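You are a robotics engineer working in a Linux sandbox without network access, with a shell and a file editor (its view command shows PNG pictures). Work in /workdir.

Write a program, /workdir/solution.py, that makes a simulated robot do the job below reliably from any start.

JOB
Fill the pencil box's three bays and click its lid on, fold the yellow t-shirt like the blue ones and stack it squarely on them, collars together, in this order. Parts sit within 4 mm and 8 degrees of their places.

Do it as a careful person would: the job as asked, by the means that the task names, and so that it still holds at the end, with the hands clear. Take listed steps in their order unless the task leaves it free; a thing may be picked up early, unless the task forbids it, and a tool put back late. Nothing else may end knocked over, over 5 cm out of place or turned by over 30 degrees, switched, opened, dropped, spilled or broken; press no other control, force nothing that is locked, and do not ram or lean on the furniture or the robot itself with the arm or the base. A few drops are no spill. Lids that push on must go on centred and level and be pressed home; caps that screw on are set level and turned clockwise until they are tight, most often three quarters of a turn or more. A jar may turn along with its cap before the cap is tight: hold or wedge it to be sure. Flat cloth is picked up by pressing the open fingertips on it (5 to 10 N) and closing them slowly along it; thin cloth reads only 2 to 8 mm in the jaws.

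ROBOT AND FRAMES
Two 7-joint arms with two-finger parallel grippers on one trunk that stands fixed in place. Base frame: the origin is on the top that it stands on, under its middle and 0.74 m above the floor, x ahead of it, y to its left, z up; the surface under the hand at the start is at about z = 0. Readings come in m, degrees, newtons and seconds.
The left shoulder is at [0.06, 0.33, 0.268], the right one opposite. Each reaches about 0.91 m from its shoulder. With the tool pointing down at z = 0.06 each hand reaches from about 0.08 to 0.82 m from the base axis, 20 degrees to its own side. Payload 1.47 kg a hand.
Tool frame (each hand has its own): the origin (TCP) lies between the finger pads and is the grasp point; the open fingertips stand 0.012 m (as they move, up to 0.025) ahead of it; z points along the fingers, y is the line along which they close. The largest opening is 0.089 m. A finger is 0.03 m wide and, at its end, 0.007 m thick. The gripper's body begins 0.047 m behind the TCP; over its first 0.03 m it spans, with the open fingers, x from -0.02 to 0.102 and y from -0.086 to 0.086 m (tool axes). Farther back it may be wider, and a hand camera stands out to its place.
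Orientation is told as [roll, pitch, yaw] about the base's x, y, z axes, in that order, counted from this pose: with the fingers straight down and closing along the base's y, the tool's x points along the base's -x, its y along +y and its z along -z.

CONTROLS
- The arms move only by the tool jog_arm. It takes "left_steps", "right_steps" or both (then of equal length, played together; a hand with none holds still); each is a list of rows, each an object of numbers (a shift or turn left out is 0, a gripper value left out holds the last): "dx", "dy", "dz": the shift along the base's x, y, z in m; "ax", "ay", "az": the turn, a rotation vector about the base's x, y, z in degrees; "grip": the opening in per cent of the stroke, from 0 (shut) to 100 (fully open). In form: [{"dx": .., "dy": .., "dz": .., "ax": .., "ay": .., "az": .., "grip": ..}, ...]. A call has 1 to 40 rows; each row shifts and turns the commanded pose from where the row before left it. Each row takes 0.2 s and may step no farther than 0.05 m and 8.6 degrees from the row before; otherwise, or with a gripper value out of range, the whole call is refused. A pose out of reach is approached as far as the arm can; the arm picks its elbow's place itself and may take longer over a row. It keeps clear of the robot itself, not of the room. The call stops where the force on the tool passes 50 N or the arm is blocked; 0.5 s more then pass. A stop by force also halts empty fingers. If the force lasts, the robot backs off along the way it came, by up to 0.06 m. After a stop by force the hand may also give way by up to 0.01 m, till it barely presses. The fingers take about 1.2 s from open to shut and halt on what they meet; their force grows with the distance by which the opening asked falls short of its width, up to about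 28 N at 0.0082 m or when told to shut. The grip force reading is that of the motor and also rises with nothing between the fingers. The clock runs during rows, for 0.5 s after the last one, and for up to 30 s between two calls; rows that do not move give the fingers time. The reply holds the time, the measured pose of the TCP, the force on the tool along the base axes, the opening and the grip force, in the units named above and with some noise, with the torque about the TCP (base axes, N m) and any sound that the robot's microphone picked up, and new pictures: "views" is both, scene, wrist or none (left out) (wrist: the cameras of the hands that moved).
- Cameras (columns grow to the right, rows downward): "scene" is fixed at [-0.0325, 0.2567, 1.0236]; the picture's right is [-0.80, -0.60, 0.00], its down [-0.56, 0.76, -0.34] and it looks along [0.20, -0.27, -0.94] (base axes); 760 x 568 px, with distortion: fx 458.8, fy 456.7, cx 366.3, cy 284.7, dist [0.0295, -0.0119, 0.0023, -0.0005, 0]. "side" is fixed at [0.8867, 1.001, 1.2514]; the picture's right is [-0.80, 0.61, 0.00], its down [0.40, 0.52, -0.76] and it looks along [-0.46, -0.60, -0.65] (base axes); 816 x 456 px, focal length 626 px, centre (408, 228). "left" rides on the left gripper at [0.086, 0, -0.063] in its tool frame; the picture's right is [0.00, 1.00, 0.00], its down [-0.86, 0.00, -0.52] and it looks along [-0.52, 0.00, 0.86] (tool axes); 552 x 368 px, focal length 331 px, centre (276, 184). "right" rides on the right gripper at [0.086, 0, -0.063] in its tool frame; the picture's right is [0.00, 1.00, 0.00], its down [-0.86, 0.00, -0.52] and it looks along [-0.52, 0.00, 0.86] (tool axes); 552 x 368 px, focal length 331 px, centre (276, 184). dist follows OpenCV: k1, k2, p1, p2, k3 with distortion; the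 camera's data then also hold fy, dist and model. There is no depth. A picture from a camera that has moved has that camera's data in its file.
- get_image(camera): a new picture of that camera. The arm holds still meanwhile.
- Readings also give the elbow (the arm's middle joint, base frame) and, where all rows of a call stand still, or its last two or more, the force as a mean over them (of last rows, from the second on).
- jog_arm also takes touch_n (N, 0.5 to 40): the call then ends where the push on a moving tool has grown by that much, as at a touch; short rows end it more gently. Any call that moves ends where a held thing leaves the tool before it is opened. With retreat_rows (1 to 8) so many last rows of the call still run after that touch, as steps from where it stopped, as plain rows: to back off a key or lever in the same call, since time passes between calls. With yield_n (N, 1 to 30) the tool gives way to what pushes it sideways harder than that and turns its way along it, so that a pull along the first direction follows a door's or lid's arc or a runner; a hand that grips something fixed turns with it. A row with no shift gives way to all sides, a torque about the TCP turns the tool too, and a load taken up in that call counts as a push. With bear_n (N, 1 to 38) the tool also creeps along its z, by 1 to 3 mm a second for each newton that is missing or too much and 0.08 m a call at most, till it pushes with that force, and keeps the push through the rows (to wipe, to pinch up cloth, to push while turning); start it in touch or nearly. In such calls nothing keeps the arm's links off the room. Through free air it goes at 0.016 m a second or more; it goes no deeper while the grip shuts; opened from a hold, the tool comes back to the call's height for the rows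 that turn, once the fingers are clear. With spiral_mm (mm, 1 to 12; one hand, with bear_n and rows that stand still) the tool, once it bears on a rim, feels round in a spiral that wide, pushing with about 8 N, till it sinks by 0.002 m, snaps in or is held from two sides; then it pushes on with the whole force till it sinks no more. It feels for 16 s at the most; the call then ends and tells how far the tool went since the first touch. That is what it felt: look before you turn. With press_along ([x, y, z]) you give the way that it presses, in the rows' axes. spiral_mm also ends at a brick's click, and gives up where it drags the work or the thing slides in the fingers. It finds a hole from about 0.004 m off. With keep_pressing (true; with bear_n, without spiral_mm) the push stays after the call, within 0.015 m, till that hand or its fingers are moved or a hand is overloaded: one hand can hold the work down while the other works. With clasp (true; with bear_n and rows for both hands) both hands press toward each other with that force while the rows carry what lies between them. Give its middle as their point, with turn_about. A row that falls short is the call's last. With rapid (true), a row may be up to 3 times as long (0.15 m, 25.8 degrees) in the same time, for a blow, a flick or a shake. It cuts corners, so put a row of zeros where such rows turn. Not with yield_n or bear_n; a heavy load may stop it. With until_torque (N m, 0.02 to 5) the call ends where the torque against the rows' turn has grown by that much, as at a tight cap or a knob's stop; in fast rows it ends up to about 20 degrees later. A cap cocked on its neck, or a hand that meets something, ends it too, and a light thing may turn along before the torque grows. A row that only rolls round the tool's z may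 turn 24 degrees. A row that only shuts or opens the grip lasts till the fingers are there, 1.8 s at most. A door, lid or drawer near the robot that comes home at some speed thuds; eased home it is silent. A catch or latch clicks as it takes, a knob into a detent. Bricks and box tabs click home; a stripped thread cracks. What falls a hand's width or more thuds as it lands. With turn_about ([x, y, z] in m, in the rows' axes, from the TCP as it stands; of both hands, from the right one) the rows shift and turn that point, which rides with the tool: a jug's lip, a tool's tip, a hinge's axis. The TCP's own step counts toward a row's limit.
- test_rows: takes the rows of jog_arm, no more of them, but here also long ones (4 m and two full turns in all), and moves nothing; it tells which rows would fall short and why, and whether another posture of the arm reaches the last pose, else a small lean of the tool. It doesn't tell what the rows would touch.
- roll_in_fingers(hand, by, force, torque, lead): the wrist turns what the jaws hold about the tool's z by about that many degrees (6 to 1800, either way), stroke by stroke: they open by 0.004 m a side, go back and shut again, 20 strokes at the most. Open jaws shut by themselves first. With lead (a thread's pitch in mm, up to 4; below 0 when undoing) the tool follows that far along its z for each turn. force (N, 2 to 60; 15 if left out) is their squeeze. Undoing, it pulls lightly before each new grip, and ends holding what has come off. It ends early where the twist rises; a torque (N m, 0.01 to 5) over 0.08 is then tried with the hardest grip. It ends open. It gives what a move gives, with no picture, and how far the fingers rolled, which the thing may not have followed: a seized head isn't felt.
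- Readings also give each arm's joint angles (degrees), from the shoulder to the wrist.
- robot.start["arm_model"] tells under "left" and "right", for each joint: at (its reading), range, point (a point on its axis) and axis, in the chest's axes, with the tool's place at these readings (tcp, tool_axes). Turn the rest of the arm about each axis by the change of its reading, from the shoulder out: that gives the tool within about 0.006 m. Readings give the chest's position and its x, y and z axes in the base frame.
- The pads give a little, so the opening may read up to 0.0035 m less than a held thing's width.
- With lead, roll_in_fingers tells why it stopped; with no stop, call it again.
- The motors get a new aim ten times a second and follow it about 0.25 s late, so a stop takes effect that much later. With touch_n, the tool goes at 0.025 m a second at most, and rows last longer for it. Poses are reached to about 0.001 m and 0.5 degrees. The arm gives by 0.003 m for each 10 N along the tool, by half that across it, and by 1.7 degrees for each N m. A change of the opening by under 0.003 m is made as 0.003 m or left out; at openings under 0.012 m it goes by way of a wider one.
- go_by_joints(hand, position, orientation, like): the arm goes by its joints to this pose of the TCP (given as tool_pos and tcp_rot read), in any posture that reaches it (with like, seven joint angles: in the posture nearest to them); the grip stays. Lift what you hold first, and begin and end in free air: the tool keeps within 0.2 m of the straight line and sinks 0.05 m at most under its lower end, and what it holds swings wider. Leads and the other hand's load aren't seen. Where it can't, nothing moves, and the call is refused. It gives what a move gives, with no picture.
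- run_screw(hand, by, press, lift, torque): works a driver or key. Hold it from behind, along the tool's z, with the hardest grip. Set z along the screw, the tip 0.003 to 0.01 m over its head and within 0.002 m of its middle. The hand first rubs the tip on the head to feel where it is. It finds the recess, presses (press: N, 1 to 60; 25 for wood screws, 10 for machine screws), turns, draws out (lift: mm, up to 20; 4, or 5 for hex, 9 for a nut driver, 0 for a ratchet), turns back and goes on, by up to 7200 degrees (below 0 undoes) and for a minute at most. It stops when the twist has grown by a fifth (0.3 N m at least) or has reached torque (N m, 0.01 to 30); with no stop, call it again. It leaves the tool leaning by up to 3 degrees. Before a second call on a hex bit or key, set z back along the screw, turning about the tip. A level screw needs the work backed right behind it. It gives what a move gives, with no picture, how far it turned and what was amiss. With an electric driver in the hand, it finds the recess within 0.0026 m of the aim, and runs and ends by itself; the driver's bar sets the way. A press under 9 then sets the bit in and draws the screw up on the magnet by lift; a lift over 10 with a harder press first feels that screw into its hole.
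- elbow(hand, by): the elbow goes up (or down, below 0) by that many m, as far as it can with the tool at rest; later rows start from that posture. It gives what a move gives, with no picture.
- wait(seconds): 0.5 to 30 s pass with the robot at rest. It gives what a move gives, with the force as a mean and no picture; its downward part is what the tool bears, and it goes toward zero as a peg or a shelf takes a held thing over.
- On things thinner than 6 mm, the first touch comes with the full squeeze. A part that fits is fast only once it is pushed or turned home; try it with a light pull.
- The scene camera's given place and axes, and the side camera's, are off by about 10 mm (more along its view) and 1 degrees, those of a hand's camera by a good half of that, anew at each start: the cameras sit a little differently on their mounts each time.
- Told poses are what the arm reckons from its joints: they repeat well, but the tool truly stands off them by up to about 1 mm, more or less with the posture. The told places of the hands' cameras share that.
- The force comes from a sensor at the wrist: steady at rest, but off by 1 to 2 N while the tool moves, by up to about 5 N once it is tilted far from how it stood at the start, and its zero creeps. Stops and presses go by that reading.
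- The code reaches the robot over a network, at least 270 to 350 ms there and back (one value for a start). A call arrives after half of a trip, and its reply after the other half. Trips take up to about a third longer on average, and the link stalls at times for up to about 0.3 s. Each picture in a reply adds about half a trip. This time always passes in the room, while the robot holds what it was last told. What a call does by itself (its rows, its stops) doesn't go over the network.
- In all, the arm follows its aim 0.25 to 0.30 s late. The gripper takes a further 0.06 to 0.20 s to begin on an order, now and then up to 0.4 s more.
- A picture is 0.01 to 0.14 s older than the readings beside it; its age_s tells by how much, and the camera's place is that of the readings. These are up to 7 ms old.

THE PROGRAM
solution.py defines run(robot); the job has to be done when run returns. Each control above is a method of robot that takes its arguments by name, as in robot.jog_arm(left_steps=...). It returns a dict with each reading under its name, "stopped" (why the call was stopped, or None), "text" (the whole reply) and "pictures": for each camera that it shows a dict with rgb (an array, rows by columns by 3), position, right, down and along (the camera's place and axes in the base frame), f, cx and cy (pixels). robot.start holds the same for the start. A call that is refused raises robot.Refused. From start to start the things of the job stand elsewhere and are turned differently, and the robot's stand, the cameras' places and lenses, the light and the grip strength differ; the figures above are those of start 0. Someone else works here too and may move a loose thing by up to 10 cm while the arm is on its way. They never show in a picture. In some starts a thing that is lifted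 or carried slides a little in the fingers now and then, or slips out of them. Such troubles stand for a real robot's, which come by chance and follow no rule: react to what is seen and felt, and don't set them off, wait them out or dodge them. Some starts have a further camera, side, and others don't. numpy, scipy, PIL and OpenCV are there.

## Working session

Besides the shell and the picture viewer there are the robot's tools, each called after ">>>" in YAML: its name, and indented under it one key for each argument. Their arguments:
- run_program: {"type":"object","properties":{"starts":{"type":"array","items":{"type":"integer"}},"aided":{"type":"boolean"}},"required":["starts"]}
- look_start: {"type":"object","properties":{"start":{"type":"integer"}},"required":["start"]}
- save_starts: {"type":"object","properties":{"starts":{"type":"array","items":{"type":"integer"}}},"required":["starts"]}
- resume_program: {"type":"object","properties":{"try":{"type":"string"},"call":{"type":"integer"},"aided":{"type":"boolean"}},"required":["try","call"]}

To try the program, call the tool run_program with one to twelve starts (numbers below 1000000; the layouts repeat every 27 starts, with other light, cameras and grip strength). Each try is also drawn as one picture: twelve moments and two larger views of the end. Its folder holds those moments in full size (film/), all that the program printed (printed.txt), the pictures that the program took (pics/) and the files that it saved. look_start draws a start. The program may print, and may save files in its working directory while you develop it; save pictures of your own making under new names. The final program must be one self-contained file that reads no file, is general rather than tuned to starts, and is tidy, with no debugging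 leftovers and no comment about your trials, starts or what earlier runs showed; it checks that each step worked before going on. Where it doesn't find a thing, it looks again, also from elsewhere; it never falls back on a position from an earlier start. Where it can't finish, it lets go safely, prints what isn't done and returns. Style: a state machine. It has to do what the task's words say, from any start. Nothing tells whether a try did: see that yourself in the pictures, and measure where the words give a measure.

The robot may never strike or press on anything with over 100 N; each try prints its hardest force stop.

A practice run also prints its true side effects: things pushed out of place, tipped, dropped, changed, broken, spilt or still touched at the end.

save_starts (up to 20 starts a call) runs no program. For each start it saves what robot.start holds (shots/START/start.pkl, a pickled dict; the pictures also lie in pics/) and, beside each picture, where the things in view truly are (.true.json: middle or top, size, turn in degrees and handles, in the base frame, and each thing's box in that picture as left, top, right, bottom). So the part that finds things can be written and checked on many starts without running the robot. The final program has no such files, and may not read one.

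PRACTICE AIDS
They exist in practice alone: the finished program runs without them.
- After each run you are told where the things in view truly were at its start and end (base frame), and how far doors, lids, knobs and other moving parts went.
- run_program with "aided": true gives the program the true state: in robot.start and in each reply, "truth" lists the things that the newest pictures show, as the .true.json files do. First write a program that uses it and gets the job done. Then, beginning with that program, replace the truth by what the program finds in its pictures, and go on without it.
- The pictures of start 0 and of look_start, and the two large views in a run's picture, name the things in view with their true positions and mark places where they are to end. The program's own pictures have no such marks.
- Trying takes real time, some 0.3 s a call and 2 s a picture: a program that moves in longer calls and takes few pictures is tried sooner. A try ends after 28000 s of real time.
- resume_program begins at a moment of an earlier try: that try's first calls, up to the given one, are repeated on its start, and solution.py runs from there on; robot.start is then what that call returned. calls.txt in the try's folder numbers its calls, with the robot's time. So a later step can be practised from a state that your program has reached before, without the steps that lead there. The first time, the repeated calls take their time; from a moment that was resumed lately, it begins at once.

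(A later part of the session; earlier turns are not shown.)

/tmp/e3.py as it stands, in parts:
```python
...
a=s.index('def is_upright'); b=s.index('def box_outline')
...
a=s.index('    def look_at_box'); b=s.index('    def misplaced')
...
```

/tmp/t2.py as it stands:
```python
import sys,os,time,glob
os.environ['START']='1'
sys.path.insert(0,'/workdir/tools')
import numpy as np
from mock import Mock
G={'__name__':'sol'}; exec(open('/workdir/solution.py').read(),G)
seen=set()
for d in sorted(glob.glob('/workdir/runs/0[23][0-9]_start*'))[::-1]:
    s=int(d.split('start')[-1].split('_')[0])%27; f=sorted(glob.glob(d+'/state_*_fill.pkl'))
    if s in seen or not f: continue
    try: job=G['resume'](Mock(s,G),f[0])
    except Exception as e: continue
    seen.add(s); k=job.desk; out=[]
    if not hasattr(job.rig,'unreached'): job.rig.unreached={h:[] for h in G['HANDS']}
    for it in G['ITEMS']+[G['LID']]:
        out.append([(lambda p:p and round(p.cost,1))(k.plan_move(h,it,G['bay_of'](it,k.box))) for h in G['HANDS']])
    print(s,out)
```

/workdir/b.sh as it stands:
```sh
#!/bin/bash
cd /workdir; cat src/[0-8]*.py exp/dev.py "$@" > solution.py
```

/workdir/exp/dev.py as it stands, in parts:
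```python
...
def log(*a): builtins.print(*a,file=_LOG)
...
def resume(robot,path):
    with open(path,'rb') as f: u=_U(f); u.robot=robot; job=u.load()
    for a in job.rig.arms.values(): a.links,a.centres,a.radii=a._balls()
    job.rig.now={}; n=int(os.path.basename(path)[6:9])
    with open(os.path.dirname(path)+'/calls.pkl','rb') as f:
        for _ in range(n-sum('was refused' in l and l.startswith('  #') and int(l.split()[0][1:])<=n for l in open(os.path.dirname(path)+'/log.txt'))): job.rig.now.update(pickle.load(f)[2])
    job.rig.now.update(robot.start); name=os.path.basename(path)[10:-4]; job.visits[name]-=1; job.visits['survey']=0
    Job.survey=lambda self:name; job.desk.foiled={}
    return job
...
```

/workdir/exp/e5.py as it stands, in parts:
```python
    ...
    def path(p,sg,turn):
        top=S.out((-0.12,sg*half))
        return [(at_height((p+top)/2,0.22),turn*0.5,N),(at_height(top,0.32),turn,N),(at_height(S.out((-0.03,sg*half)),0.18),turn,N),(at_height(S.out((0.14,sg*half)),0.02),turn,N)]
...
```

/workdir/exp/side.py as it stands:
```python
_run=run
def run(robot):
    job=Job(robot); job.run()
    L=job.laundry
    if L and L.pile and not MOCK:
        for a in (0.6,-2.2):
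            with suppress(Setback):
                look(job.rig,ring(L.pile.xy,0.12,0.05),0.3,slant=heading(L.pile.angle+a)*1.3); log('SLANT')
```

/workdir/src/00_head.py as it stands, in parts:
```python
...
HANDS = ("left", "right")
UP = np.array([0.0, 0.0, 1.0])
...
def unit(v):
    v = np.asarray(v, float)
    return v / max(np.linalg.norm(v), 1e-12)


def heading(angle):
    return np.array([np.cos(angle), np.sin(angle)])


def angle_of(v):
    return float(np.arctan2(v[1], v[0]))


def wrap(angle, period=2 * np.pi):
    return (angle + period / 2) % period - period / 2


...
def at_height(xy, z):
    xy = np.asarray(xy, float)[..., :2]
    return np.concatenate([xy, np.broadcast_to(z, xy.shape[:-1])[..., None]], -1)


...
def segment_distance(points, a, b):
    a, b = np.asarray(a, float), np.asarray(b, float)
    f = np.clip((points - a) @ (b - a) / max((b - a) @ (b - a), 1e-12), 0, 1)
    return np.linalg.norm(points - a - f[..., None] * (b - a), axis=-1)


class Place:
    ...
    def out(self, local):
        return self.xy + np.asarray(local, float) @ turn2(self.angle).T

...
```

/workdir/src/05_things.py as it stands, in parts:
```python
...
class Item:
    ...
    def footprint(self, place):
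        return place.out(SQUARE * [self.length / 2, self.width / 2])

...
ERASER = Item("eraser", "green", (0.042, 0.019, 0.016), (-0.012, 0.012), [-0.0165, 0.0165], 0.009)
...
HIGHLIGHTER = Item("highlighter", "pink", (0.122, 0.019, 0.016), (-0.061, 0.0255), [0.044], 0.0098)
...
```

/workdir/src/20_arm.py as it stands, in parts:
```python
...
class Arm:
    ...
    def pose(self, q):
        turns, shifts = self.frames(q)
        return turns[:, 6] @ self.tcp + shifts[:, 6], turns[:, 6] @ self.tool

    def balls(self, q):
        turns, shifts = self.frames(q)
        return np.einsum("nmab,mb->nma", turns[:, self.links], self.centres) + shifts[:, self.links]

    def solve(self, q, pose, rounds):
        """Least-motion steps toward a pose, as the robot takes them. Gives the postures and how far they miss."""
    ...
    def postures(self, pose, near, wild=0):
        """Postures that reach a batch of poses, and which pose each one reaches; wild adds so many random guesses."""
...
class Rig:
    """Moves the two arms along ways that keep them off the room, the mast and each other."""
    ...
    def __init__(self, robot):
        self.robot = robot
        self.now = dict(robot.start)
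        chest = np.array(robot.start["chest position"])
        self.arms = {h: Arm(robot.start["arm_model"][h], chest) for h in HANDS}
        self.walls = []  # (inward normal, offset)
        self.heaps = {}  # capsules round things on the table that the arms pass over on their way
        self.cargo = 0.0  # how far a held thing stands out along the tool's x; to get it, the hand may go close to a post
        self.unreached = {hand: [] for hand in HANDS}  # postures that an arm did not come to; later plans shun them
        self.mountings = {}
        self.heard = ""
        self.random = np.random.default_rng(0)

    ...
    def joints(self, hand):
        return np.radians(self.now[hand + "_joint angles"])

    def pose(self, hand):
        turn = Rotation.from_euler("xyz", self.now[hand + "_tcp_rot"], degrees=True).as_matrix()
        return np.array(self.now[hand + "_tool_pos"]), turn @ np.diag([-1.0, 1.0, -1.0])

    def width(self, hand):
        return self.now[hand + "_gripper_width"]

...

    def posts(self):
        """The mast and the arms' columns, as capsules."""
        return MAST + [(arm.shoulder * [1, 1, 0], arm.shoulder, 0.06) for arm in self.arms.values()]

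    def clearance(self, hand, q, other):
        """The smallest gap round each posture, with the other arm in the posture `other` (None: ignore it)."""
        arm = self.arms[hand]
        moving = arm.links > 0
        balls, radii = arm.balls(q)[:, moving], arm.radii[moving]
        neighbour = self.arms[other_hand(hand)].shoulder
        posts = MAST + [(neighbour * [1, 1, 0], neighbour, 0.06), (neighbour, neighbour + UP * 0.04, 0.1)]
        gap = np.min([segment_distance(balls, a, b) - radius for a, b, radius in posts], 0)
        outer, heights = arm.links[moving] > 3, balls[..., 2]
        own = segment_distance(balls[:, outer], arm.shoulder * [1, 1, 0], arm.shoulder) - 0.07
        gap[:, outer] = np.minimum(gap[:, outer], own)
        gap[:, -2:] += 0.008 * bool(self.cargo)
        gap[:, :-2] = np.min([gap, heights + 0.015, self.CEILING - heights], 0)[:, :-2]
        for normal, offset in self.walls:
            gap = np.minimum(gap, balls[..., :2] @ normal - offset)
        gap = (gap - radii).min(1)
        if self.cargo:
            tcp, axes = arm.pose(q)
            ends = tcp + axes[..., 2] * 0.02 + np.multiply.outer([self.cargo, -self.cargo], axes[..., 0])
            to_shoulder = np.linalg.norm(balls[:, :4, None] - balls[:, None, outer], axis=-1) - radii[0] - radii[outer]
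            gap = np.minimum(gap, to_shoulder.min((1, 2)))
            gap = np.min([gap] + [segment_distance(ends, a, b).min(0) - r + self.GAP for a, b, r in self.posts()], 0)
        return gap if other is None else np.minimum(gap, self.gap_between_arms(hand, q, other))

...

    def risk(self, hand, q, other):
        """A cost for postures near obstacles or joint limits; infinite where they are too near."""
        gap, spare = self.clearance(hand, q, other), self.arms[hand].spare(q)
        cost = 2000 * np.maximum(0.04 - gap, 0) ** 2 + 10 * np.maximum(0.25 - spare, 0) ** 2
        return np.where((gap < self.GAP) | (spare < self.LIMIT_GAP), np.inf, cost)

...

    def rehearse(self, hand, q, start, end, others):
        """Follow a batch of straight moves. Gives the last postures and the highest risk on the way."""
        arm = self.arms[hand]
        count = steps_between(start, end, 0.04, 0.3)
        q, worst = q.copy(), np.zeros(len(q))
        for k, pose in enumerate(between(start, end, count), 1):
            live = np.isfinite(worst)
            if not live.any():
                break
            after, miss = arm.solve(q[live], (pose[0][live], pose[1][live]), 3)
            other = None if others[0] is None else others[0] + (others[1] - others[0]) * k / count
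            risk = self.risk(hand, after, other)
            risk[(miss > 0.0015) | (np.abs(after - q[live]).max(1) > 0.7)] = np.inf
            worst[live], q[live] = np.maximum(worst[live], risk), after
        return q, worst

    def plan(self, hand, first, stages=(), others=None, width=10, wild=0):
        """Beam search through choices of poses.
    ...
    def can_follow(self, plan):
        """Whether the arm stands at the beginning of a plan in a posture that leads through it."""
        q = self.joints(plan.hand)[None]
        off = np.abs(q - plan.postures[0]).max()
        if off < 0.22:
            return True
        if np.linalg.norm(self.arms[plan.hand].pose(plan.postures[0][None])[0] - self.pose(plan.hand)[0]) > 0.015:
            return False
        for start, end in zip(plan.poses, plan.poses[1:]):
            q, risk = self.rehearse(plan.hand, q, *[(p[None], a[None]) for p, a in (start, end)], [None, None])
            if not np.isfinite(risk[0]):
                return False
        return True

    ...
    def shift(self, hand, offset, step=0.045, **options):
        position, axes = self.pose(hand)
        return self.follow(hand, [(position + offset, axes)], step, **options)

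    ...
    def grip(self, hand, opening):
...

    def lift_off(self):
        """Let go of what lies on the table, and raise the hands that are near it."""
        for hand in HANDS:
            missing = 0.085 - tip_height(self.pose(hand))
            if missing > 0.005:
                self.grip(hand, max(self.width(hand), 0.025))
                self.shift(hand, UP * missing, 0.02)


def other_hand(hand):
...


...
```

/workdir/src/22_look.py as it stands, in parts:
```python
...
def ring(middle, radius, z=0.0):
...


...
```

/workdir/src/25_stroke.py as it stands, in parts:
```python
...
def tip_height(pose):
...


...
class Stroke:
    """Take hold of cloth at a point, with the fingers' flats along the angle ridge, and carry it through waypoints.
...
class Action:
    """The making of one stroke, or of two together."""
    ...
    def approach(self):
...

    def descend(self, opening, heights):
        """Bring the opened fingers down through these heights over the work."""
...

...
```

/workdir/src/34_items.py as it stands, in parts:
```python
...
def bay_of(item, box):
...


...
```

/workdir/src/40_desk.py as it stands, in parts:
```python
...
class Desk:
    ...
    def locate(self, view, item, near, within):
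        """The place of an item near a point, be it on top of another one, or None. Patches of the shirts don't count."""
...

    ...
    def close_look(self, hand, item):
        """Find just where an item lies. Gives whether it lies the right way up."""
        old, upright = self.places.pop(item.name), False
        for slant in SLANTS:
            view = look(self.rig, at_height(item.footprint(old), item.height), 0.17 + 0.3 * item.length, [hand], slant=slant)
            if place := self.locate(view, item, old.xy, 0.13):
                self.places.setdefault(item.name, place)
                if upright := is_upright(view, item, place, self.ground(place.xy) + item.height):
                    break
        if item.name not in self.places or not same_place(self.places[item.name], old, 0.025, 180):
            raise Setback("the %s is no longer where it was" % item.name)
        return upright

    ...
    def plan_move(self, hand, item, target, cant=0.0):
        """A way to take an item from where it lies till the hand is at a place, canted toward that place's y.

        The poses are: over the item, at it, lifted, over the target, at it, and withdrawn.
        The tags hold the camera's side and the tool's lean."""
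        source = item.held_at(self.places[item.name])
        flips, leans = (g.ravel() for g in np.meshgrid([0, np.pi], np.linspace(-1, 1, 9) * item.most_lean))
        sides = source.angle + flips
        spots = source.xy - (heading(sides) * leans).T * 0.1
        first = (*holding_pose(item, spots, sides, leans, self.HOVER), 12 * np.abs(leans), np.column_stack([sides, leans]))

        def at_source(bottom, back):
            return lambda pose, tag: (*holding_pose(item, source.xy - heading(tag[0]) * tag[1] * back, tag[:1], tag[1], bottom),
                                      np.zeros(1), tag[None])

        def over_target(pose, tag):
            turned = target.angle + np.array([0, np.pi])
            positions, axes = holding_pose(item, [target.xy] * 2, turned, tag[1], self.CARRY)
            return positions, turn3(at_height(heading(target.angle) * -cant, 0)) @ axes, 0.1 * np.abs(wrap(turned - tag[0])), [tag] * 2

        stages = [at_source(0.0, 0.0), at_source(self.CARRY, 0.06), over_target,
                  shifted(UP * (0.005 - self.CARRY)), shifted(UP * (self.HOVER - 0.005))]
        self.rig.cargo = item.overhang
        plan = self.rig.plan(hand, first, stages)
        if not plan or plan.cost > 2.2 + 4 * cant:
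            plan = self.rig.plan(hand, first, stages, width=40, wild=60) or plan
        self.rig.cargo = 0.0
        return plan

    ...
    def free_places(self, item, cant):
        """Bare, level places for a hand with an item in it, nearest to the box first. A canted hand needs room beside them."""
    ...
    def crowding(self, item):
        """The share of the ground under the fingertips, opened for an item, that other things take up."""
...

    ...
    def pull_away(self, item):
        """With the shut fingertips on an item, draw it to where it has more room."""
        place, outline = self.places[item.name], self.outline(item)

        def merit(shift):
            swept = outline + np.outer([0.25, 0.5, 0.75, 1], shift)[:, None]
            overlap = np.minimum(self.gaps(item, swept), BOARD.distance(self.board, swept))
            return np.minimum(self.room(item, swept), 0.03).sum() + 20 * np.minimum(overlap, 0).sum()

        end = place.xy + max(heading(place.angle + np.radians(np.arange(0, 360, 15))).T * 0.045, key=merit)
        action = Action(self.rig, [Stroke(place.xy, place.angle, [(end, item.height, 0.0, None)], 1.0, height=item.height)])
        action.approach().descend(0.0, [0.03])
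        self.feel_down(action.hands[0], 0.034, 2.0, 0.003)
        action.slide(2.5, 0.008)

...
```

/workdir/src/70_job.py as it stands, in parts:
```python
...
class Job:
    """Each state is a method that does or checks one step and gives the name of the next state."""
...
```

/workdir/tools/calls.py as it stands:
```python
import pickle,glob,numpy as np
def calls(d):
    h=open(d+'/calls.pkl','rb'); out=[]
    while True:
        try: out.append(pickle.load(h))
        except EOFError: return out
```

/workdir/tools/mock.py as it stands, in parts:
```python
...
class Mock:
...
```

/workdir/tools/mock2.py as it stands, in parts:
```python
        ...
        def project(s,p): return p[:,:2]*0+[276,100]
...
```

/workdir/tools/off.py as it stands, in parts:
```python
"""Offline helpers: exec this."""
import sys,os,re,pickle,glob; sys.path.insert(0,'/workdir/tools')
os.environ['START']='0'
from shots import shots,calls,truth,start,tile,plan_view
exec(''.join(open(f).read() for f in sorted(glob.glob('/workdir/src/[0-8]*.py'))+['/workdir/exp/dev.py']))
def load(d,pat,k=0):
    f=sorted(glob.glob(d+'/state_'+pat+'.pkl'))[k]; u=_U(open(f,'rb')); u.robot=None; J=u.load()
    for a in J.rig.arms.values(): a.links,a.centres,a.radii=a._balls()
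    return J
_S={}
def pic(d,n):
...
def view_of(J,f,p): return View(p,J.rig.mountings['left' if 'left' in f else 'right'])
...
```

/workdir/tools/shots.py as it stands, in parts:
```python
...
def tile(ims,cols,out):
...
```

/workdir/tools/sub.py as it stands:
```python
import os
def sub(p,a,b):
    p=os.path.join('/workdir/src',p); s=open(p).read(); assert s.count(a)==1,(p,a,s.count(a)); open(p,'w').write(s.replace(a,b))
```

```bash
cd /workdir && ./b.sh exp/side.py && (time python3 /tmp/t2.py) 2>&1 | sort -n | grep -v "^$\|user\|sys"
```

```text
0 [[1.1, 0.2], [0.1, 0.1], [6.2, 5.2], [0.1, 0.8]]
real	0m19.724s
1 [[0.2, 0.2], [0.1, 0.1], [0.2, 0.1], [0.2, 0.5]]
2 [[0.4, 0.1], [0.1, 0.1], [0.1, 0.1], [0.1, 0.5]]
3 [[None, 6.3], [0.1, 0.1], [0.1, 0.1], [0.1, 0.4]]
4 [[0.2, 0.3], [0.1, 0.1], [0.1, 0.1], [0.1, 0.4]]
5 [[0.1, 0.1], [0.1, 0.1], [0.2, 0.2], [0.1, 0.8]]
6 [[0.2, 0.2], [0.1, 0.1], [2.1, 2.1], [0.1, 0.6]]
7 [[4.2, 5.0], [0.1, 0.1], [0.1, 0.1], [0.2, 0.3]]
8 [[0.4, 0.1], [0.1, 0.1], [0.1, 0.1], [0.1, 0.7]]
9 [[0.2, 0.2], [0.1, 0.1], [0.1, 0.1], [0.1, 0.6]]
10 [[0.2, 0.1], [0.1, 0.1], [0.2, 0.1], [0.1, 0.5]]
11 [[0.1, 0.1], [0.1, 0.1], [0.1, 0.1], [0.1, 0.7]]
12 [[7.7, None], [0.2, None], [0.4, None], [0.4, None]]
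13 [[6.0, None], [1.0, None], [2.3, None], [2.9, None]]
14 [[0.2, 0.2], [0.1, 0.1], [0.1, 0.1], [0.1, 0.6]]
15 [[0.3, 0.1], [0.1, 0.1], [0.1, 0.1], [0.1, 0.4]]
16 [[0.2, 0.2], [0.1, 0.1], [0.1, 0.1], [0.1, 0.6]]
17 [[8.2, None], [4.8, None], [6.6, None], [5.1, None]]
18 [[0.1, 0.2], [0.1, 0.1], [0.4, 0.3], [0.1, 0.5]]
19 [[0.4, 0.2], [0.1, 0.1], [0.2, 0.1], [0.1, 0.5]]
20 [[0.1, 0.1], [0.1, 0.1], [0.1, 0.1], [0.1, 0.5]]
21 [[None, 6.9], [0.1, 0.1], [0.1, 0.1], [0.2, 0.5]]
22 [[4.2, 7.1], [0.1, 0.1], [0.1, 0.1], [0.1, 0.4]]
23 [[None, None], [0.1, 0.1], [0.1, 0.1], [0.1, 0.4]]
24 [[0.2, 0.2], [0.1, 0.1], [0.1, 0.1], [0.1, 0.5]]
25 [[0.5, 0.1], [0.1, 0.1], [0.1, 0.1], [0.2, 0.4]]
26 [[0.4, None], [0.1, None], [0.6, None], [0.1, None]]
```

```bash
cd /workdir && cat > /tmp/t3.py <<'E'
exec(open('/workdir/tools/off.py').read())
from mock import Mock
import time
seen=set()
for d in sorted(glob.glob('/workdir/runs/0[23][0-9]_start*'))[::-1]:
    s=int(d.split('start')[-1].split('_')[0])%27; f=sorted(glob.glob(d+'/state_*_fill.pkl'))
    if s in seen or not f or s not in (0,3,7,12,13,17,21,22,23): continue
    try: job=resume(Mock(s,globals()),f[0])
    except Exception as e: continue
    seen.add(s); k=job.desk; rig=job.rig
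    if not hasattr(job.rig,'unreached'): job.rig.unreached={h:[] for h in HANDS}
    it=HIGHLIGHTER if s==0 else ERASER; pl=k.places[it.name]; col=min((a.shoulder[:2] for a in rig.arms.values()),key=lambda c:np.linalg.norm(c-pl.xy))
    print(s,pl,'from column %.3f'%np.linalg.norm(pl.xy-col),'axis vs radial %.0f'%np.degrees(wrap(pl.angle-angle_of(pl.xy-col),np.pi)),'col wall %.3f'%min(n@col-o for n,o in rig.walls))
    for h in HANDS:
        p=k.plan_move(h,it,bay_of(it,k.box))
        if p:
            rig.cargo=it.overhang; c=rig.clearance(h,np.array(p.postures),None); rig.cargo=0; c0=rig.clearance(h,np.array(p.postures),None)
            print('   ',h,'%.1f'%p.cost,'lean',int(np.degrees(np.arccos(min(1,-p.poses[1][1][2,2])))),np.degrees(p.postures[1]).round(),c,c0)
E
python3 /tmp/t3.py; python3 - <<'E'
import sys; sys.path.insert(0,'/workdir/tools')
from sub import sub
sub('20_arm.py','gap = np.minimum(gap, to_shoulder.min((1, 2)))','gap = np.minimum(gap, to_shoulder.min((1, 2)) + self.GAP / 2)')
E
echo; python3 /tmp/t3.py
```

```text
23 (0.101, 0.022, -116.8) from column 0.311 axis vs radial -34 col wall 0.709
22 (0.134, -0.196, 114.5) from column 0.153 axis vs radial 53 col wall 0.245
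    left 4.2 lean 6 [ 99.  27. -16. 120.  11.  29.  10.] [0.019 0.019 0.022 0.073 0.066 0.084] [0.019 0.019 0.022 0.076 0.071 0.086]
    right 7.1 lean 13 [ 79.   4.  -0. 157. 165. -31. -22.] [0.035 0.023 0.032 0.021 0.02  0.023] [0.035 0.023 0.032 0.021 0.02  0.023]
21 (0.176, -0.297, 166.0) from column 0.121 axis vs radial -30 col wall 0.249
    right 6.9 lean 27 [ 19. -25. -19. 176.  -1.  54.  17.] [0.037 0.023 0.048 0.091 0.056 0.126] [0.037 0.022 0.048 0.091 0.056 0.126]
17 (0.255, 0.215, 38.0) from column 0.227 axis vs radial 69 col wall 0.575
    left 8.2 lean 26 [-58. -30.  77. 161.  56.  65.   7.] [0.102 0.046 0.077 0.029 0.029 0.013] [0.118 0.051 0.091 0.027 0.027 0.027]
13 (0.347, 0.169, -159.5) from column 0.329 axis vs radial 50 col wall 0.580
    left 6.0 lean 26 [-32.  16.  51. 140.   6.  50.  36.] [0.126 0.051 0.091 0.048 0.048 0.048] [0.126 0.051 0.091 0.048 0.048 0.048]
12 (0.116, 0.460, -180.0) from column 0.142 axis vs radial -67 col wall 0.580
    left 7.7 lean 27 [ -99.   37.   74.  159.  125.  -58. -150.] [0.038 0.017 0.04  0.081 0.056 0.066] [0.054 0.017 0.04  0.091 0.056 0.107]
7 (0.139, -0.195, -159.5) from column 0.156 axis vs radial -39 col wall 0.243
    left 4.2 lean 13 [ 50.  31.  30. 116.  -3.  35.  98.] [0.024 0.043 0.03  0.107 0.072 0.142] [0.024 0.043 0.03  0.107 0.072 0.142]
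    right 5.0 lean 20 [ 50. -26.  -1. 177.  13.  48.  19.] [0.062 0.035 0.061 0.103 0.068 0.138] [0.062 0.035 0.061 0.103 0.068 0.138]
3 (0.216, -0.300, 116.5) from column 0.159 axis vs radial -74 col wall 0.243
    right 6.3 lean 20 [   9.    9.  -32.  157. -149.  -36.   12.] [0.041 0.019 0.032 0.106 0.071 0.141] [0.041 0.019 0.032 0.106 0.071 0.141]
0 (0.230, -0.313, -16.0) from column 0.171 axis vs radial -22 col wall 0.247
    left 6.2 lean 6 [ 54.  60.  34.  66. -26.  66.  70.] [0.018 0.022 0.027 0.107 0.072 0.142] [0.018 0.022 0.027 0.107 0.072 0.142]
    right 5.2 lean 13 [-107.  -50.   91.  158. -120.  -60.  124.] [0.024 0.041 0.034 0.082 0.073 0.085] [0.063 0.041 0.054 0.082 0.073 0.085]

23 (0.101, 0.022, -116.8) from column 0.311 axis vs radial -34 col wall 0.709
22 (0.134, -0.196, 114.5) from column 0.153 axis vs radial 53 col wall 0.245
    left 4.2 lean 6 [ 99.  27. -16. 120.  11.  29.  10.] [0.019 0.019 0.022 0.076 0.071 0.086] [0.019 0.019 0.022 0.076 0.071 0.086]
    right 7.1 lean 13 [ 79.   4.  -0. 157. 165. -31. -22.] [0.035 0.023 0.032 0.021 0.02  0.023] [0.035 0.023 0.032 0.021 0.02  0.023]
21 (0.176, -0.297, 166.0) from column 0.121 axis vs radial -30 col wall 0.249
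    right 6.9 lean 27 [ 19. -25. -19. 176.  -1.  54.  17.] [0.037 0.023 0.048 0.091 0.056 0.126] [0.037 0.022 0.048 0.091 0.056 0.126]
17 (0.255, 0.215, 38.0) from column 0.227 axis vs radial 69 col wall 0.575
    left 7.6 lean 26 [-58. -30.  77. 161.  56.  65.   7.] [0.108 0.051 0.083 0.029 0.029 0.019] [0.118 0.051 0.091 0.027 0.027 0.027]
13 (0.347, 0.169, -159.5) from column 0.329 axis vs radial 50 col wall 0.580
    left 6.0 lean 26 [-32.  16.  51. 140.   6.  50.  36.] [0.126 0.051 0.091 0.048 0.048 0.048] [0.126 0.051 0.091 0.048 0.048 0.048]
12 (0.116, 0.460, -180.0) from column 0.142 axis vs radial -67 col wall 0.580
    left 7.7 lean 27 [ -99.   37.   74.  159.  125.  -58. -150.] [0.044 0.017 0.04  0.087 0.056 0.072] [0.054 0.017 0.04  0.091 0.056 0.107]
7 (0.139, -0.195, -159.5) from column 0.156 axis vs radial -39 col wall 0.243
    left 4.2 lean 13 [ 50.  31.  30. 116.  -3.  35.  98.] [0.024 0.043 0.03  0.107 0.072 0.142] [0.024 0.043 0.03  0.107 0.072 0.142]
    right 5.0 lean 20 [ 50. -26.  -1. 177.  13.  48.  19.] [0.062 0.035 0.061 0.103 0.068 0.138] [0.062 0.035 0.061 0.103 0.068 0.138]
3 (0.216, -0.300, 116.5) from column 0.159 axis vs radial -74 col wall 0.243
    right 6.3 lean 20 [   9.    9.  -32.  157. -149.  -36.   12.] [0.041 0.019 0.032 0.106 0.071 0.141] [0.041 0.019 0.032 0.106 0.071 0.141]
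0 (0.230, -0.313, -16.0) from column 0.171 axis vs radial -22 col wall 0.247
    left 6.2 lean 6 [ 54.  60.  34.  66. -26.  66.  70.] [0.018 0.022 0.027 0.107 0.072 0.142] [0.018 0.022 0.027 0.107 0.072 0.142]
    right 4.6 lean 13 [-107.  -50.   91.  158. -120.  -60.  124.] [0.03  0.041 0.04  0.082 0.073 0.085] [0.063 0.041 0.054 0.082 0.073 0.085]
```

```bash
cd /workdir && cat tools/pe.sh; ls -d runs/0[23]*_start{23,50,77,1103}; W=700 tools/pe.sh 032 1103; W=700 tools/pe.sh 029 23;  W=1500 tools/pe.sh 032 1080
```

```text
r=$1; shift; for s in "$@"; do echo "== $s"; grep -E "^(SETBACK|ERROR|DROP|ASIDE|PULL|UPRIGHT|TOP|MISPLACED|LIDTOP)" runs/${r}_start$s/log.txt | sed -e 's/UPRIGHT/U/; s/SETBACK/SB/; s/highlighter/hl/; s/glue stick/gl/; s/eraser/er/; s/True/T/; s/False/F/; s/(0.000, 0.000, 0.0)//; s/something is in the way of the fingers at the/blocked/; s/is not properly in the fingers/nothold/; s/dropped for practice//; s/lean 0//' | tr '\n' ';' | cut -c1-${W:-1000}; echo; done
runs/022_start23
runs/028_start23
runs/029_start23
runs/032_start1103
== 1103
U er T;TOP 0.0163;ASIDE er  lean 39;U er T;TOP 0.0194;U gl T;TOP 0.0229;U hl T;TOP 0.0196;MISPLACED set();U lid T;LIDTOP 0.0293;

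== 23
U er T;TOP 0.0164;DROP er 8 14;SB fill ;U er F;U er T;TOP 0.0184;ASIDE er (0.000, 0.012, 90.0) ;U er F;U er F;TOP 0.0154;ASIDE er  ;U er F;U er F;TOP 0.0157;ASIDE er  ;U er F;U er F;TOP 0.0155;ASIDE er  ;U er F;U er F;TOP 0.0154;ASIDE er  ;U er F;TOP 0.0195;U gl T;TOP 0.0225;U hl T;DROP hl 1 6;SB fill ;U hl T;U hl T;TOP 0.0161;ASIDE hl  ;U hl T;TOP 0.0199;MISPLACED set();U lid T;LIDTOP 0.0298;

== 1080
U er T;TOP 0.0190;U gl T;TOP 0.0221;U hl T;SB fill the hl did not go into its place;SB fill the hl is no longer where it was;SB fill the hl is no longer where it was;SB fill the hl is no longer where it was;SB fill the hl is no longer where it was;PULL hl;SB fill the hl is no longer where it was;SB fill the hl is no longer where it was;SB fill the hl is no longer where it was;SB fill the hl is no longer where it was;PULL hl;U hl T;TOP 0.0197;MISPLACED set();U lid T;LIDTOP 0.0293;
ls: cannot access 'runs/0[23]*_start50': No such file or directory
ls: cannot access 'runs/0[23]*_start77': No such file or directory
```

```bash
cd /workdir && grep -n "SETBACK\|get_image\|STATE\|PULL" runs/032_start1080/log.txt | awk -F: '$1>150 && $1<330' | cut -c1-70 | tr '\n' ';' | cut -c1-1800
```

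```text
199:SETBACK fill the highlighter did not go into its place;203:STATE overview 3 call 183 real 487 t 327.3;207:  #187 get_image real 1.5 (499) t=None ;210:STATE fill 4 call 187 real 500 t 335.1;214:  #191 get_image real 1.6 (516) t=None ;215:SETBACK fill the highlighter is no longer where it was;216:STATE overview 4 call 191 real 516 t 345.8;220:  #195 get_image real 1.4 (524) t=None ;223:STATE fill 5 call 195 real 525 t 351.2;226:  #198 get_image real 1.2 (534) t=None ;227:SETBACK fill the highlighter is no longer where it was;228:STATE overview 5 call 198 real 535 t 357.1;232:  #202 get_image real 1.3 (542) t=None ;235:STATE fill 6 call 202 real 543 t 361.7;238:  #205 get_image real 1.4 (551) t=None ;239:SETBACK fill the highlighter is no longer where it was;240:STATE overview 6 call 205 real 552 t 367.1;244:  #209 get_image real 1.3 (560) t=None ;247:STATE fill 7 call 209 real 561 t 371.8;250:  #212 get_image real 1.3 (570) t=None ;251:SETBACK fill the highlighter is no longer where it was;252:STATE overview 7 call 212 real 570 t 376.9;256:  #216 get_image real 1.4 (578) t=None ;259:STATE fill 8 call 216 real 579 t 381.7;267:PULL highlighter;268:STATE overview 8 call 222 real 606 t 398.0;272:  #226 get_image real 1.4 (615) t=None ;275:STATE fill 9 call 226 real 616 t 402.6;278:  #229 get_image real 1.6 (630) t=None ;279:SETBACK fill the highlighter is no longer where it was;280:STATE overview 9 call 229 real 630 t 411.1;284:  #233 get_image real 1.6 (639) t=None ;287:STATE fill 10 call 233 real 640 t 416.5;290:  #236 get_image real 1.6 (652) t=None ;291:SETBACK fill the highlighter is no longer where it was;292:STATE overview 10 call 236 real 652 t 422.5;296:  #240 get_image real 1.9 (662) t=None ;299:STATE fill 11 call 240 real 663 t 427.4;302:  #243 get_image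 real 2
```

```bash
cd /workdir && cat > /tmp/c.py <<'E'
exec(open('/workdir/tools/off.py').read())
d='/workdir/runs/032_start1080'
ref=[int(l.split()[0][1:]) for l in open(d+'/log.txt') if l.startswith('  #') and 'was refused' in l]
ims=[]
J=load(d,'187_fill'); print(J.desk.places)
print(load(d,'*_fill',2).desk.places)
for n in (187,191,195,198):
    f,p=pic(d,n-sum(r<=n for r in ref)); v=view_of(J,f,p)
    pl=J.desk.locate(v,HIGHLIGHTER,J.desk.places['highlighter'].xy,0.13); pl2=J.desk.locate(v,HIGHLIGHTER,J.desk.board.xy,0.45); print(n,f[-14:],pl,pl2)
    im=p['rgb'].copy()
    for q,c in ((pl,(0,255,0)),(pl2,(255,0,0))):
        if q: cv2.polylines(im,[v.project(at_height(HIGHLIGHTER.footprint(q),0.016)).astype(np.int32)],True,c,1)
    ims.append(im)
cv2.imwrite('/workdir/view/a.png',np.vstack([np.hstack(ims[:2]),np.hstack(ims[2:])])[...,::-1])
E
rm -f view/a.png; python3 /tmp/c.py
```

```text
{'lid': (0.237, -0.176, 135.0), 'eraser': (0.326, 0.015, -45.0), 'glue stick': (0.372, -0.031, 133.2), 'highlighter': (0.209, -0.307, 168.5)}
{'highlighter': (0.230, -0.313, -16.0), 'lid': (0.236, -0.175, 135.0), 'eraser': (0.327, 0.015, 134.2), 'glue stick': (0.372, -0.031, 134.3)}Traceback (most recent call last):
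  File "/tmp/c.py", line 8, in <module>
    f,p=pic(d,n-sum(r<=n for r in ref)); v=view_of(J,f,p)
    ^^^
ValueError: too many values to unpack (expected 2)
```

View /workdir/view/a.png

```text
The path /workdir/view/a.png does not exist. Please provide a valid path.
```

```bash
cd /workdir && grep -n "def shots" -A12 tools/shots.py; sed -i 's/f,p=pic(\(.*\)); v=/f,p=pic(\1)[:2]; v=/' /tmp/c.py; python3 /tmp/c.py
```

```text
5:def shots(d):
6-    """[(file, picture, truth dict)] for the get_image calls of hand cameras"""
7-    C=[(a['camera'],r) for c,a,r in calls(d) if c=='get_image' and a['camera'] in('left','right')]
8-    F=[f for f in sorted(glob.glob(d+'/pics/*_left.png')+glob.glob(d+'/pics/*_right.png')) if not os.path.exists(f.rsplit('_',1)[0]+'_scene.png')]
9-    return [(f,loadpic(f),{t['name']:t for t in r.get('truth',[])}) for f,(h,r) in zip(F[len(F)-len(C):],C)]
10-def plan_view(p,c,a,half,size,z=0.004):
11-    R=np.array([[np.cos(a),-np.sin(a)],[np.sin(a),np.cos(a)]])
12-    X,Y=np.meshgrid(np.linspace(-half,half,size),np.linspace(half,-half,size))
13-    W=np.stack([X,Y],-1)@R.T+c
14-    uv=proj(p,np.dstack([W,0*X+z])).astype(np.float32)-0.5
15-    im=cv2.remap(p['rgb'],uv[...,0],uv[...,1],cv2.INTER_CUBIC)[:,:,::-1].copy()
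16-    def px(P):
17-        q=(np.array(P[:2])-c)@R; return int((q[0]+half)/2/half*size),int((half-q[1])/2/half*size)
{'lid': (0.237, -0.176, 135.0), 'eraser': (0.326, 0.015, -45.0), 'glue stick': (0.372, -0.031, 133.2), 'highlighter': (0.209, -0.307, 168.5)}
{'highlighter': (0.230, -0.313, -16.0), 'lid': (0.236, -0.175, 135.0), 'eraser': (0.327, 0.015, 134.2), 'glue stick': (0.372, -0.031, 134.3)}
187 s/222_left.png (0.209, -0.308, 166.5) (0.209, -0.307, 168.5)
191 /226_right.png (0.242, -0.318, -16.0) (0.241, -0.318, -15.5)
195 s/230_left.png (0.209, -0.308, 166.8) (0.209, -0.308, 167.5)
198 /234_right.png (0.242, -0.318, -16.0) (0.242, -0.318, -16.0)
```

View /workdir/view/a.png

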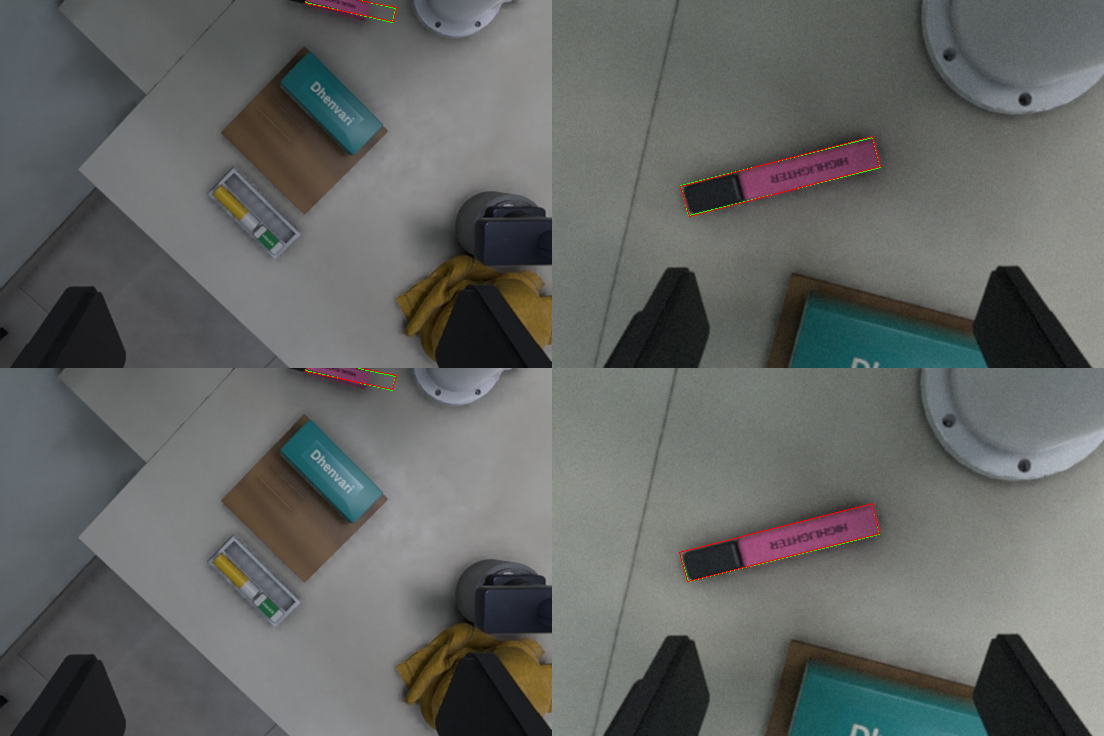

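```bash
cd /workdir && cat > /tmp/e.py <<'E'
import sys; sys.path.insert(0,'/workdir/tools')
from sub import sub
sub('40_desk.py','old, 0.025, 180):','old, 0.045, 180):')
sub('20_arm.py','''            ends = tcp + axes[..., 2] * 0.02 + np.multiply.outer([self.cargo, -self.cargo], axes[..., 0])
            to_shoulder = np.linalg.norm(balls[:, :4, None] - balls[:, None, outer], axis=-1) - radii[0] - radii[outer]
            gap = np.minimum(gap, to_shoulder.min((1, 2)) + self.GAP / 2)
            gap = np.min([gap] + [segment_distance(ends, a, b).min(0) - r + self.GAP for a, b, r in self.posts()], 0)
''','''            tips = tcp + axes[..., 2] * 0.02
            ends = tips + np.multiply.outer([self.cargo, -self.cargo], axes[..., 0] * (tips[:, 2:] > 0.03))
            to_shoulder = np.linalg.norm(balls[:, :4, None] - balls[:, None, outer], axis=-1) - radii[0] - radii[outer]
            gap = np.minimum(gap, to_shoulder.min((1, 2)) + self.GAP / 2)
            gap = np.min([gap] + [segment_distance(ends, a, b).min(0) - r + self.GAP for a, b, r in self.posts()], 0)
''')
sub('20_arm.py','''    def risk(self, hand, q, other):
        """A cost for postures near obstacles or joint limits; infinite where they are too near."""''','''    def risk(self, hand, q, other, strictness=1.0):
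        """A cost for postures near obstacles or joint limits; infinite where they are too near."""''')
sub('20_arm.py','np.where((gap < self.GAP) | (spare < self.LIMIT_GAP), np.inf, cost)','np.where(np.minimum(gap / self.GAP, spare / self.LIMIT_GAP) < strictness, np.inf, cost)')
sub('20_arm.py','def rehearse(self, hand, q, start, end, others):','def rehearse(self, hand, q, start, end, others, strictness=1.0):')
sub('20_arm.py','risk = self.risk(hand, after, other)','risk = self.risk(hand, after, other, strictness)')
sub('20_arm.py','''        off = np.abs(q - plan.postures[0]).max()
        if off < 0.22:
            return True
        if np.linalg.norm(self.arms[plan.hand].pose(plan.postures[0][None])[0] - self.pose(plan.hand)[0]) > 0.015:
            return False
        for start, end in zip(plan.poses, plan.poses[1:]):
            q, risk = self.rehearse(plan.hand, q, *[(p[None], a[None]) for p, a in (start, end)], [None, None])
''','''        as_planned = np.abs(q - plan.postures[0]).max() < 0.22
        miss = np.linalg.norm(self.arms[plan.hand].pose(plan.postures[0][None])[0] - self.pose(plan.hand)[0])
        if not as_planned and miss > 0.015:
            return False
        poses = [(position[None], axes[None]) for position, axes in plan.poses]
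        for start, end in zip(poses, poses[1:]):
            q, risk = self.rehearse(plan.hand, q, start, end, [None, None], 0.15 if as_planned else 1.0)
''')
sub('20_arm.py','''        """Let go of what lies on the table, and raise the hands that are near it."""
        for hand in HANDS:
            missing = 0.085 - tip_height(self.pose(hand))
            if missing > 0.005:
                self.grip(hand, max(self.width(hand), 0.025))
                self.shift(hand, UP * missing, 0.02)
''','''        """Let go of what lies on the table, and raise the hands that are near it; at a slant, if the arm is hemmed in."""
        for hand in HANDS:
            position, axes = self.pose(hand)
            missing = 0.085 - tip_height((position, axes))
            if missing > 0.005:
                ways = np.vstack([UP, ring(0.0, 0.6, 1.0)]) * missing
                q, miss = self.arms[hand].solve(np.tile(self.joints(hand), (len(ways), 1)), (position + ways, axes), 6)
                room = np.minimum(self.clearance(hand, q, self.joints(other_hand(hand))) - miss, 0.02)
                self.grip(hand, max(self.width(hand), 0.025))
                self.shift(hand, ways[np.argmax(room)], 0.02)
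''')
sub('40_desk.py','''        end = place.xy + max(heading(place.angle + np.radians(np.arange(0, 360, 15))).T * 0.045, key=merit)
        action = Action(self.rig, [Stroke(place.xy, place.angle, [(end, item.height, 0.0, None)], 1.0, height=item.height)])
''','''        way = max(heading(place.angle + np.radians(np.arange(0, 360, 15))).T * 0.045, key=merit)
        start = place.out((unit(way) @ heading(place.angle) * item.length / 3, 0))
        action = Action(self.rig, [Stroke(start, place.angle, [(start + way, item.height, 0.0, None)], 1.0, height=item.height)])
''')
E
python3 /tmp/e.py; cat src/00_head.py | sed -n 1,99p; cat > /tmp/t4.py <<'E'
exec(open('/workdir/tools/off.py').read())
from mock import Mock
import time
job=resume(Mock(21,globals()),'/workdir/runs/032_start1101/state_063_fill.pkl'); k=job.desk; print(k.places)
for g in ERASER.grips:
    t=time.time(); T=k.free_places(g,0)[0]
    print(g.hold,'crowd %.2f'%k.crowding(g),[(lambda p:p and (round(p.cost,1),int(np.degrees(np.arccos(min(1,-p.poses[1][1][2,2]))))))(k.plan_move(h,g,T)) for h in HANDS],round(time.time()-t,1))
k.pull_away(ERASER)
E
python3 /tmp/t4.py
```

```text
"""Fill and close the pencil box, then fold the yellow t-shirt and stack it on the blue ones."""
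from collections import Counter
from contextlib import suppress
from copy import copy
from functools import cached_property
from itertools import product

import cv2
import numpy as np
from scipy import ndimage, optimize
from scipy.spatial.transform import Rotation

HANDS = ("left", "right")
UP = np.array([0.0, 0.0, 1.0])
SQUARE = np.array([(-1, -1), (1, -1), (1, 1), (-1, 1)])


class Setback(Exception):
    """A step did not work out; the state machine decides what follows."""


class Refusal(Setback):
    """A move cannot be made, and nothing moved."""


# ---------------------------------------------------------------- geometry

def unit(v):
    v = np.asarray(v, float)
    return v / max(np.linalg.norm(v), 1e-12)


def heading(angle):
    return np.array([np.cos(angle), np.sin(angle)])


def angle_of(v):
    return float(np.arctan2(v[1], v[0]))


def wrap(angle, period=2 * np.pi):
    return (angle + period / 2) % period - period / 2


def turn2(angle):
    c, s = np.cos(angle), np.sin(angle)
    return np.array([[c, -s], [s, c]])


def turn3(vector):
    return Rotation.from_rotvec(vector).as_matrix()


def at_height(xy, z):
    xy = np.asarray(xy, float)[..., :2]
    return np.concatenate([xy, np.broadcast_to(z, xy.shape[:-1])[..., None]], -1)


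def tool_axes(camera_side, lean=(0.0, 0.0)):
    """Fingers down, the camera toward the angle camera_side, the fingertips tipped toward lean (radians)."""
    down = turn3(np.multiply.outer(camera_side, UP)) @ np.diag([1.0, -1.0, -1.0])
    return turn3(np.cross(at_height(lean, 0.0), UP)) @ down


def twist(start, end):
    """The rotation vector from one set of axes to another."""
    return Rotation.from_matrix(end @ np.swapaxes(start, -1, -2)).as_rotvec()


def steps_between(start, end, step, turn_step):
    shift = np.linalg.norm(end[0] - start[0], axis=-1).max()
    turn = np.linalg.norm(twist(start[1], end[1]), axis=-1).max()
    return int(max(1, np.ceil(shift / step), np.ceil(turn / turn_step)))


def between(start, end, count):
    """Evenly spaced poses after start, up to and including end."""
    turn = twist(start[1], end[1])
    return [(start[0] + (end[0] - start[0]) * f, turn3(turn * f) @ start[1]) for f in np.arange(1, count + 1) / count]


def segment_distance(points, a, b):
    a, b = np.asarray(a, float), np.asarray(b, float)
    f = np.clip((points - a) @ (b - a) / max((b - a) @ (b - a), 1e-12), 0, 1)
    return np.linalg.norm(points - a - f[..., None] * (b - a), axis=-1)


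class Place:
    """A position and a heading on the table."""

    def __init__(self, xy, angle):
        self.xy = np.array(xy[:2], float)
        self.angle = float(angle)

    def out(self, local):
        return self.xy + np.asarray(local, float) @ turn2(self.angle).T

    def into(self, points):
        return (np.asarray(points, float)[..., :2] - self.xy) @ turn2(self.angle)
{'glue stick': (0.231, -0.084, 137.8), 'highlighter': (0.240, -0.021, 136.3), 'lid': (0.164, -0.102, 135.8), 'eraser': (0.125, -0.305, -14.0)}
(0.000, 0.000, 0.0) crowd 0.21 [None, None] 0.6
(0.000, 0.000, 0.0) crowd 0.21 [None, None] 0.6
(0.015, 0.000, 0.0) crowd 0.00 [None, None] 0.7
(-0.015, 0.000, 0.0) crowd 0.45 [None, None] 0.7
(0.000, 0.000, 90.0) crowd 0.40 [None, None] 0.6
(0.000, 0.012, 90.0) crowd 0.24 [None, None] 0.7
(0.000, -0.012, 90.0) crowd 0.50 [None, None] 0.7Traceback (most recent call last):
  File "/tmp/t4.py", line 8, in <module>
    k.pull_away(ERASER)
    ~~~~~~~~~~~^^^^^^^^
  File "<string>", line 2289, in g
  File "<string>", line 1615, in pull_away
  File "<string>", line 959, in __init__
  File "<string>", line 2289, in g
  File "<string>", line 952, in plan_strokes
Refusal: the hands cannot reach the work as it lies
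```

```bash
cd /workdir && cat > /tmp/e.py <<'E'
import sys; sys.path.insert(0,'/workdir/tools')
from sub import sub
sub('00_head.py','from contextlib import suppress','from contextlib import contextmanager, suppress')
sub('20_arm.py','''        self.cargo = 0.0  # how far a held thing stands out along the tool's x; to get it, the hand may go close to a post
''','''        self.leeway = self.cargo = 0.0
''')
sub('20_arm.py','gap[:, -2:] += 0.008 * bool(self.cargo)','gap[:, -2:] += self.leeway')
sub('20_arm.py','''    def posts(self):
''','''    @contextmanager
    def narrow_fingers(self, leeway, cargo=0.0):
        """Let the fingertips go nearer to a post by leeway, with a thing in them that stands out by cargo along the tool's x."""
        self.leeway, self.cargo = leeway, cargo
        try:
            yield
        finally:
            self.leeway = self.cargo = 0.0

    def posts(self):
''')
sub('40_desk.py','''        self.rig.cargo = item.overhang
        plan = self.rig.plan(hand, first, stages)
        if not plan or plan.cost > 2.2 + 4 * cant:
            plan = self.rig.plan(hand, first, stages, width=40, wild=60) or plan
        self.rig.cargo = 0.0
''','''        with self.rig.narrow_fingers(0.008, item.overhang):
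            plan = self.rig.plan(hand, first, stages)
            if not plan or plan.cost > 2.2 + 4 * cant:
                plan = self.rig.plan(hand, first, stages, width=40, wild=60) or plan
''')
sub('40_desk.py','''        action = Action(self.rig, [Stroke(start, place.angle, [(start + way, item.height, 0.0, None)], 1.0, height=item.height)])
        action.approach().descend(0.0, [0.03])
''','''        stroke = Stroke(start, place.angle, [(start + way, item.height, 0.0, None)], 1.3, height=item.height)
        with self.rig.narrow_fingers(0.02):
            action = Action(self.rig, [stroke]).approach()
        action.descend(0.0, [0.03])
''')
p='/workdir/exp/dev.py'; s=open(p).read()
s=s.replace("    job.rig.now={}; n=","    job.rig.leeway=0.0\n    job.rig.now={}; n=")
s+='''_cf=Rig.can_follow
def _cf2(self,plan):
    r=_cf(self,plan); off=np.abs(self.joints(plan.hand)-plan.postures[0]).max()
    if not r and off<0.22: log('NOFOLLOW',plan.hand,'%.2f'%off)
    return r
Rig.can_follow=_cf2
'''
open(p,'w').write(s)
p='/workdir/tools/off.py'; s=open(p).read(); s=s.replace("    return J\n","    J.rig.leeway=0.0\n    return J\n",1); open(p,'w').write(s)
E
python3 /tmp/e.py; python3 /tmp/t4.py | tail -3
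```

```text
(0.000, -0.012, 90.0) crowd 0.50 [None, None] 0.7
PLANS [('r', 5.8, 24, [48, 36])]
PULL eraser
```

```bash
cd /workdir && cat exp/r66.py; sed -n 57,62p runs/032_start1101/calls.txt | cut -c1-150; cat > exp/r67.py <<'E'
def run(robot):
    job=resume(robot,'/workdir/runs/032_start1101/state_060_overview.pkl'); job.rig.lift_off()
    Job.find_pile=lambda s:'done'
    job.run()
E
./b.sh exp/r67.py
```

```text
Job.find_pile=lambda self:(print('pencil box done'),'done')[1]
def run(robot):
    resume(robot,'/workdir/runs/024_start66/state_061_fill.pkl').run()
57 99.4 s jog_arm
58 101.7 s jog_arm
59 103.4 s jog_arm
60 106.0 s jog_arm
61 107.8 s go_by_joints
62 109.0 s jog_arm
```

>>> resume_program:
  try: "032_start1101"
  call: 59

```text
start 1101: the program ran to its end; ended at 1914 s after 1674 calls; force stops 0; side effects: none; picture: runs/033_start1101/film.png
truly, at the start (base frame, m): pencil box middle [0.335, 0.045, 0.007], turned 148.0 degrees; flat highlighter middle [0.239, -0.021, 0.014], turned 136.0 degrees; small glue stick middle [0.229, -0.081, 0.016], turned 136.0 degrees; school eraser middle [0.175, -0.296, 0.008], turned 168.0 degrees; pencil box lid middle [0.162, -0.1, 0.019], turned 136.0 degrees; yellow t-shirt middle [-0.068, 0.156, 0.032], its own corners (two of the hem, then the upper outer ends) [[-0.001, 0.198, 0.001], [-0.061, 0.157, 0.001], [-0.159, 0.22, 0.001], [0.017, 0.115, 0.001]], the middle of its top edge [-0.153, 0.137, 0.005], 20% lying open; school things board middle [0.197, -0.064, 0.006], turned 136.0 degrees
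truly, at the end (base frame, m): pencil box middle [0.335, 0.045, 0.007], turned 148.0 degrees; flat highlighter middle [0.239, -0.021, 0.014], turned 136.0 degrees; small glue stick middle [0.229, -0.081, 0.016], turned 136.0 degrees; school eraser middle [0.124, -0.303, 0.008], turned 169.0 degrees; pencil box lid middle [0.162, -0.1, 0.019], turned 136.0 degrees; yellow t-shirt middle [-0.068, 0.156, 0.032], its own corners (two of the hem, then the upper outer ends) [[-0.001, 0.198, 0.001], [-0.061, 0.157, 0.001], [-0.159, 0.22, 0.001], [0.017, 0.115, 0.001]], the middle of its top edge [-0.153, 0.137, 0.005], 20% lying open; school things board middle [0.197, -0.064, 0.006], turned 136.0 degrees
Not done: fill the pencil box; click its lid on; fold the yellow t-shirt; stack it squarely on the blue ones (overview: the right arm did not come into its posture).
```

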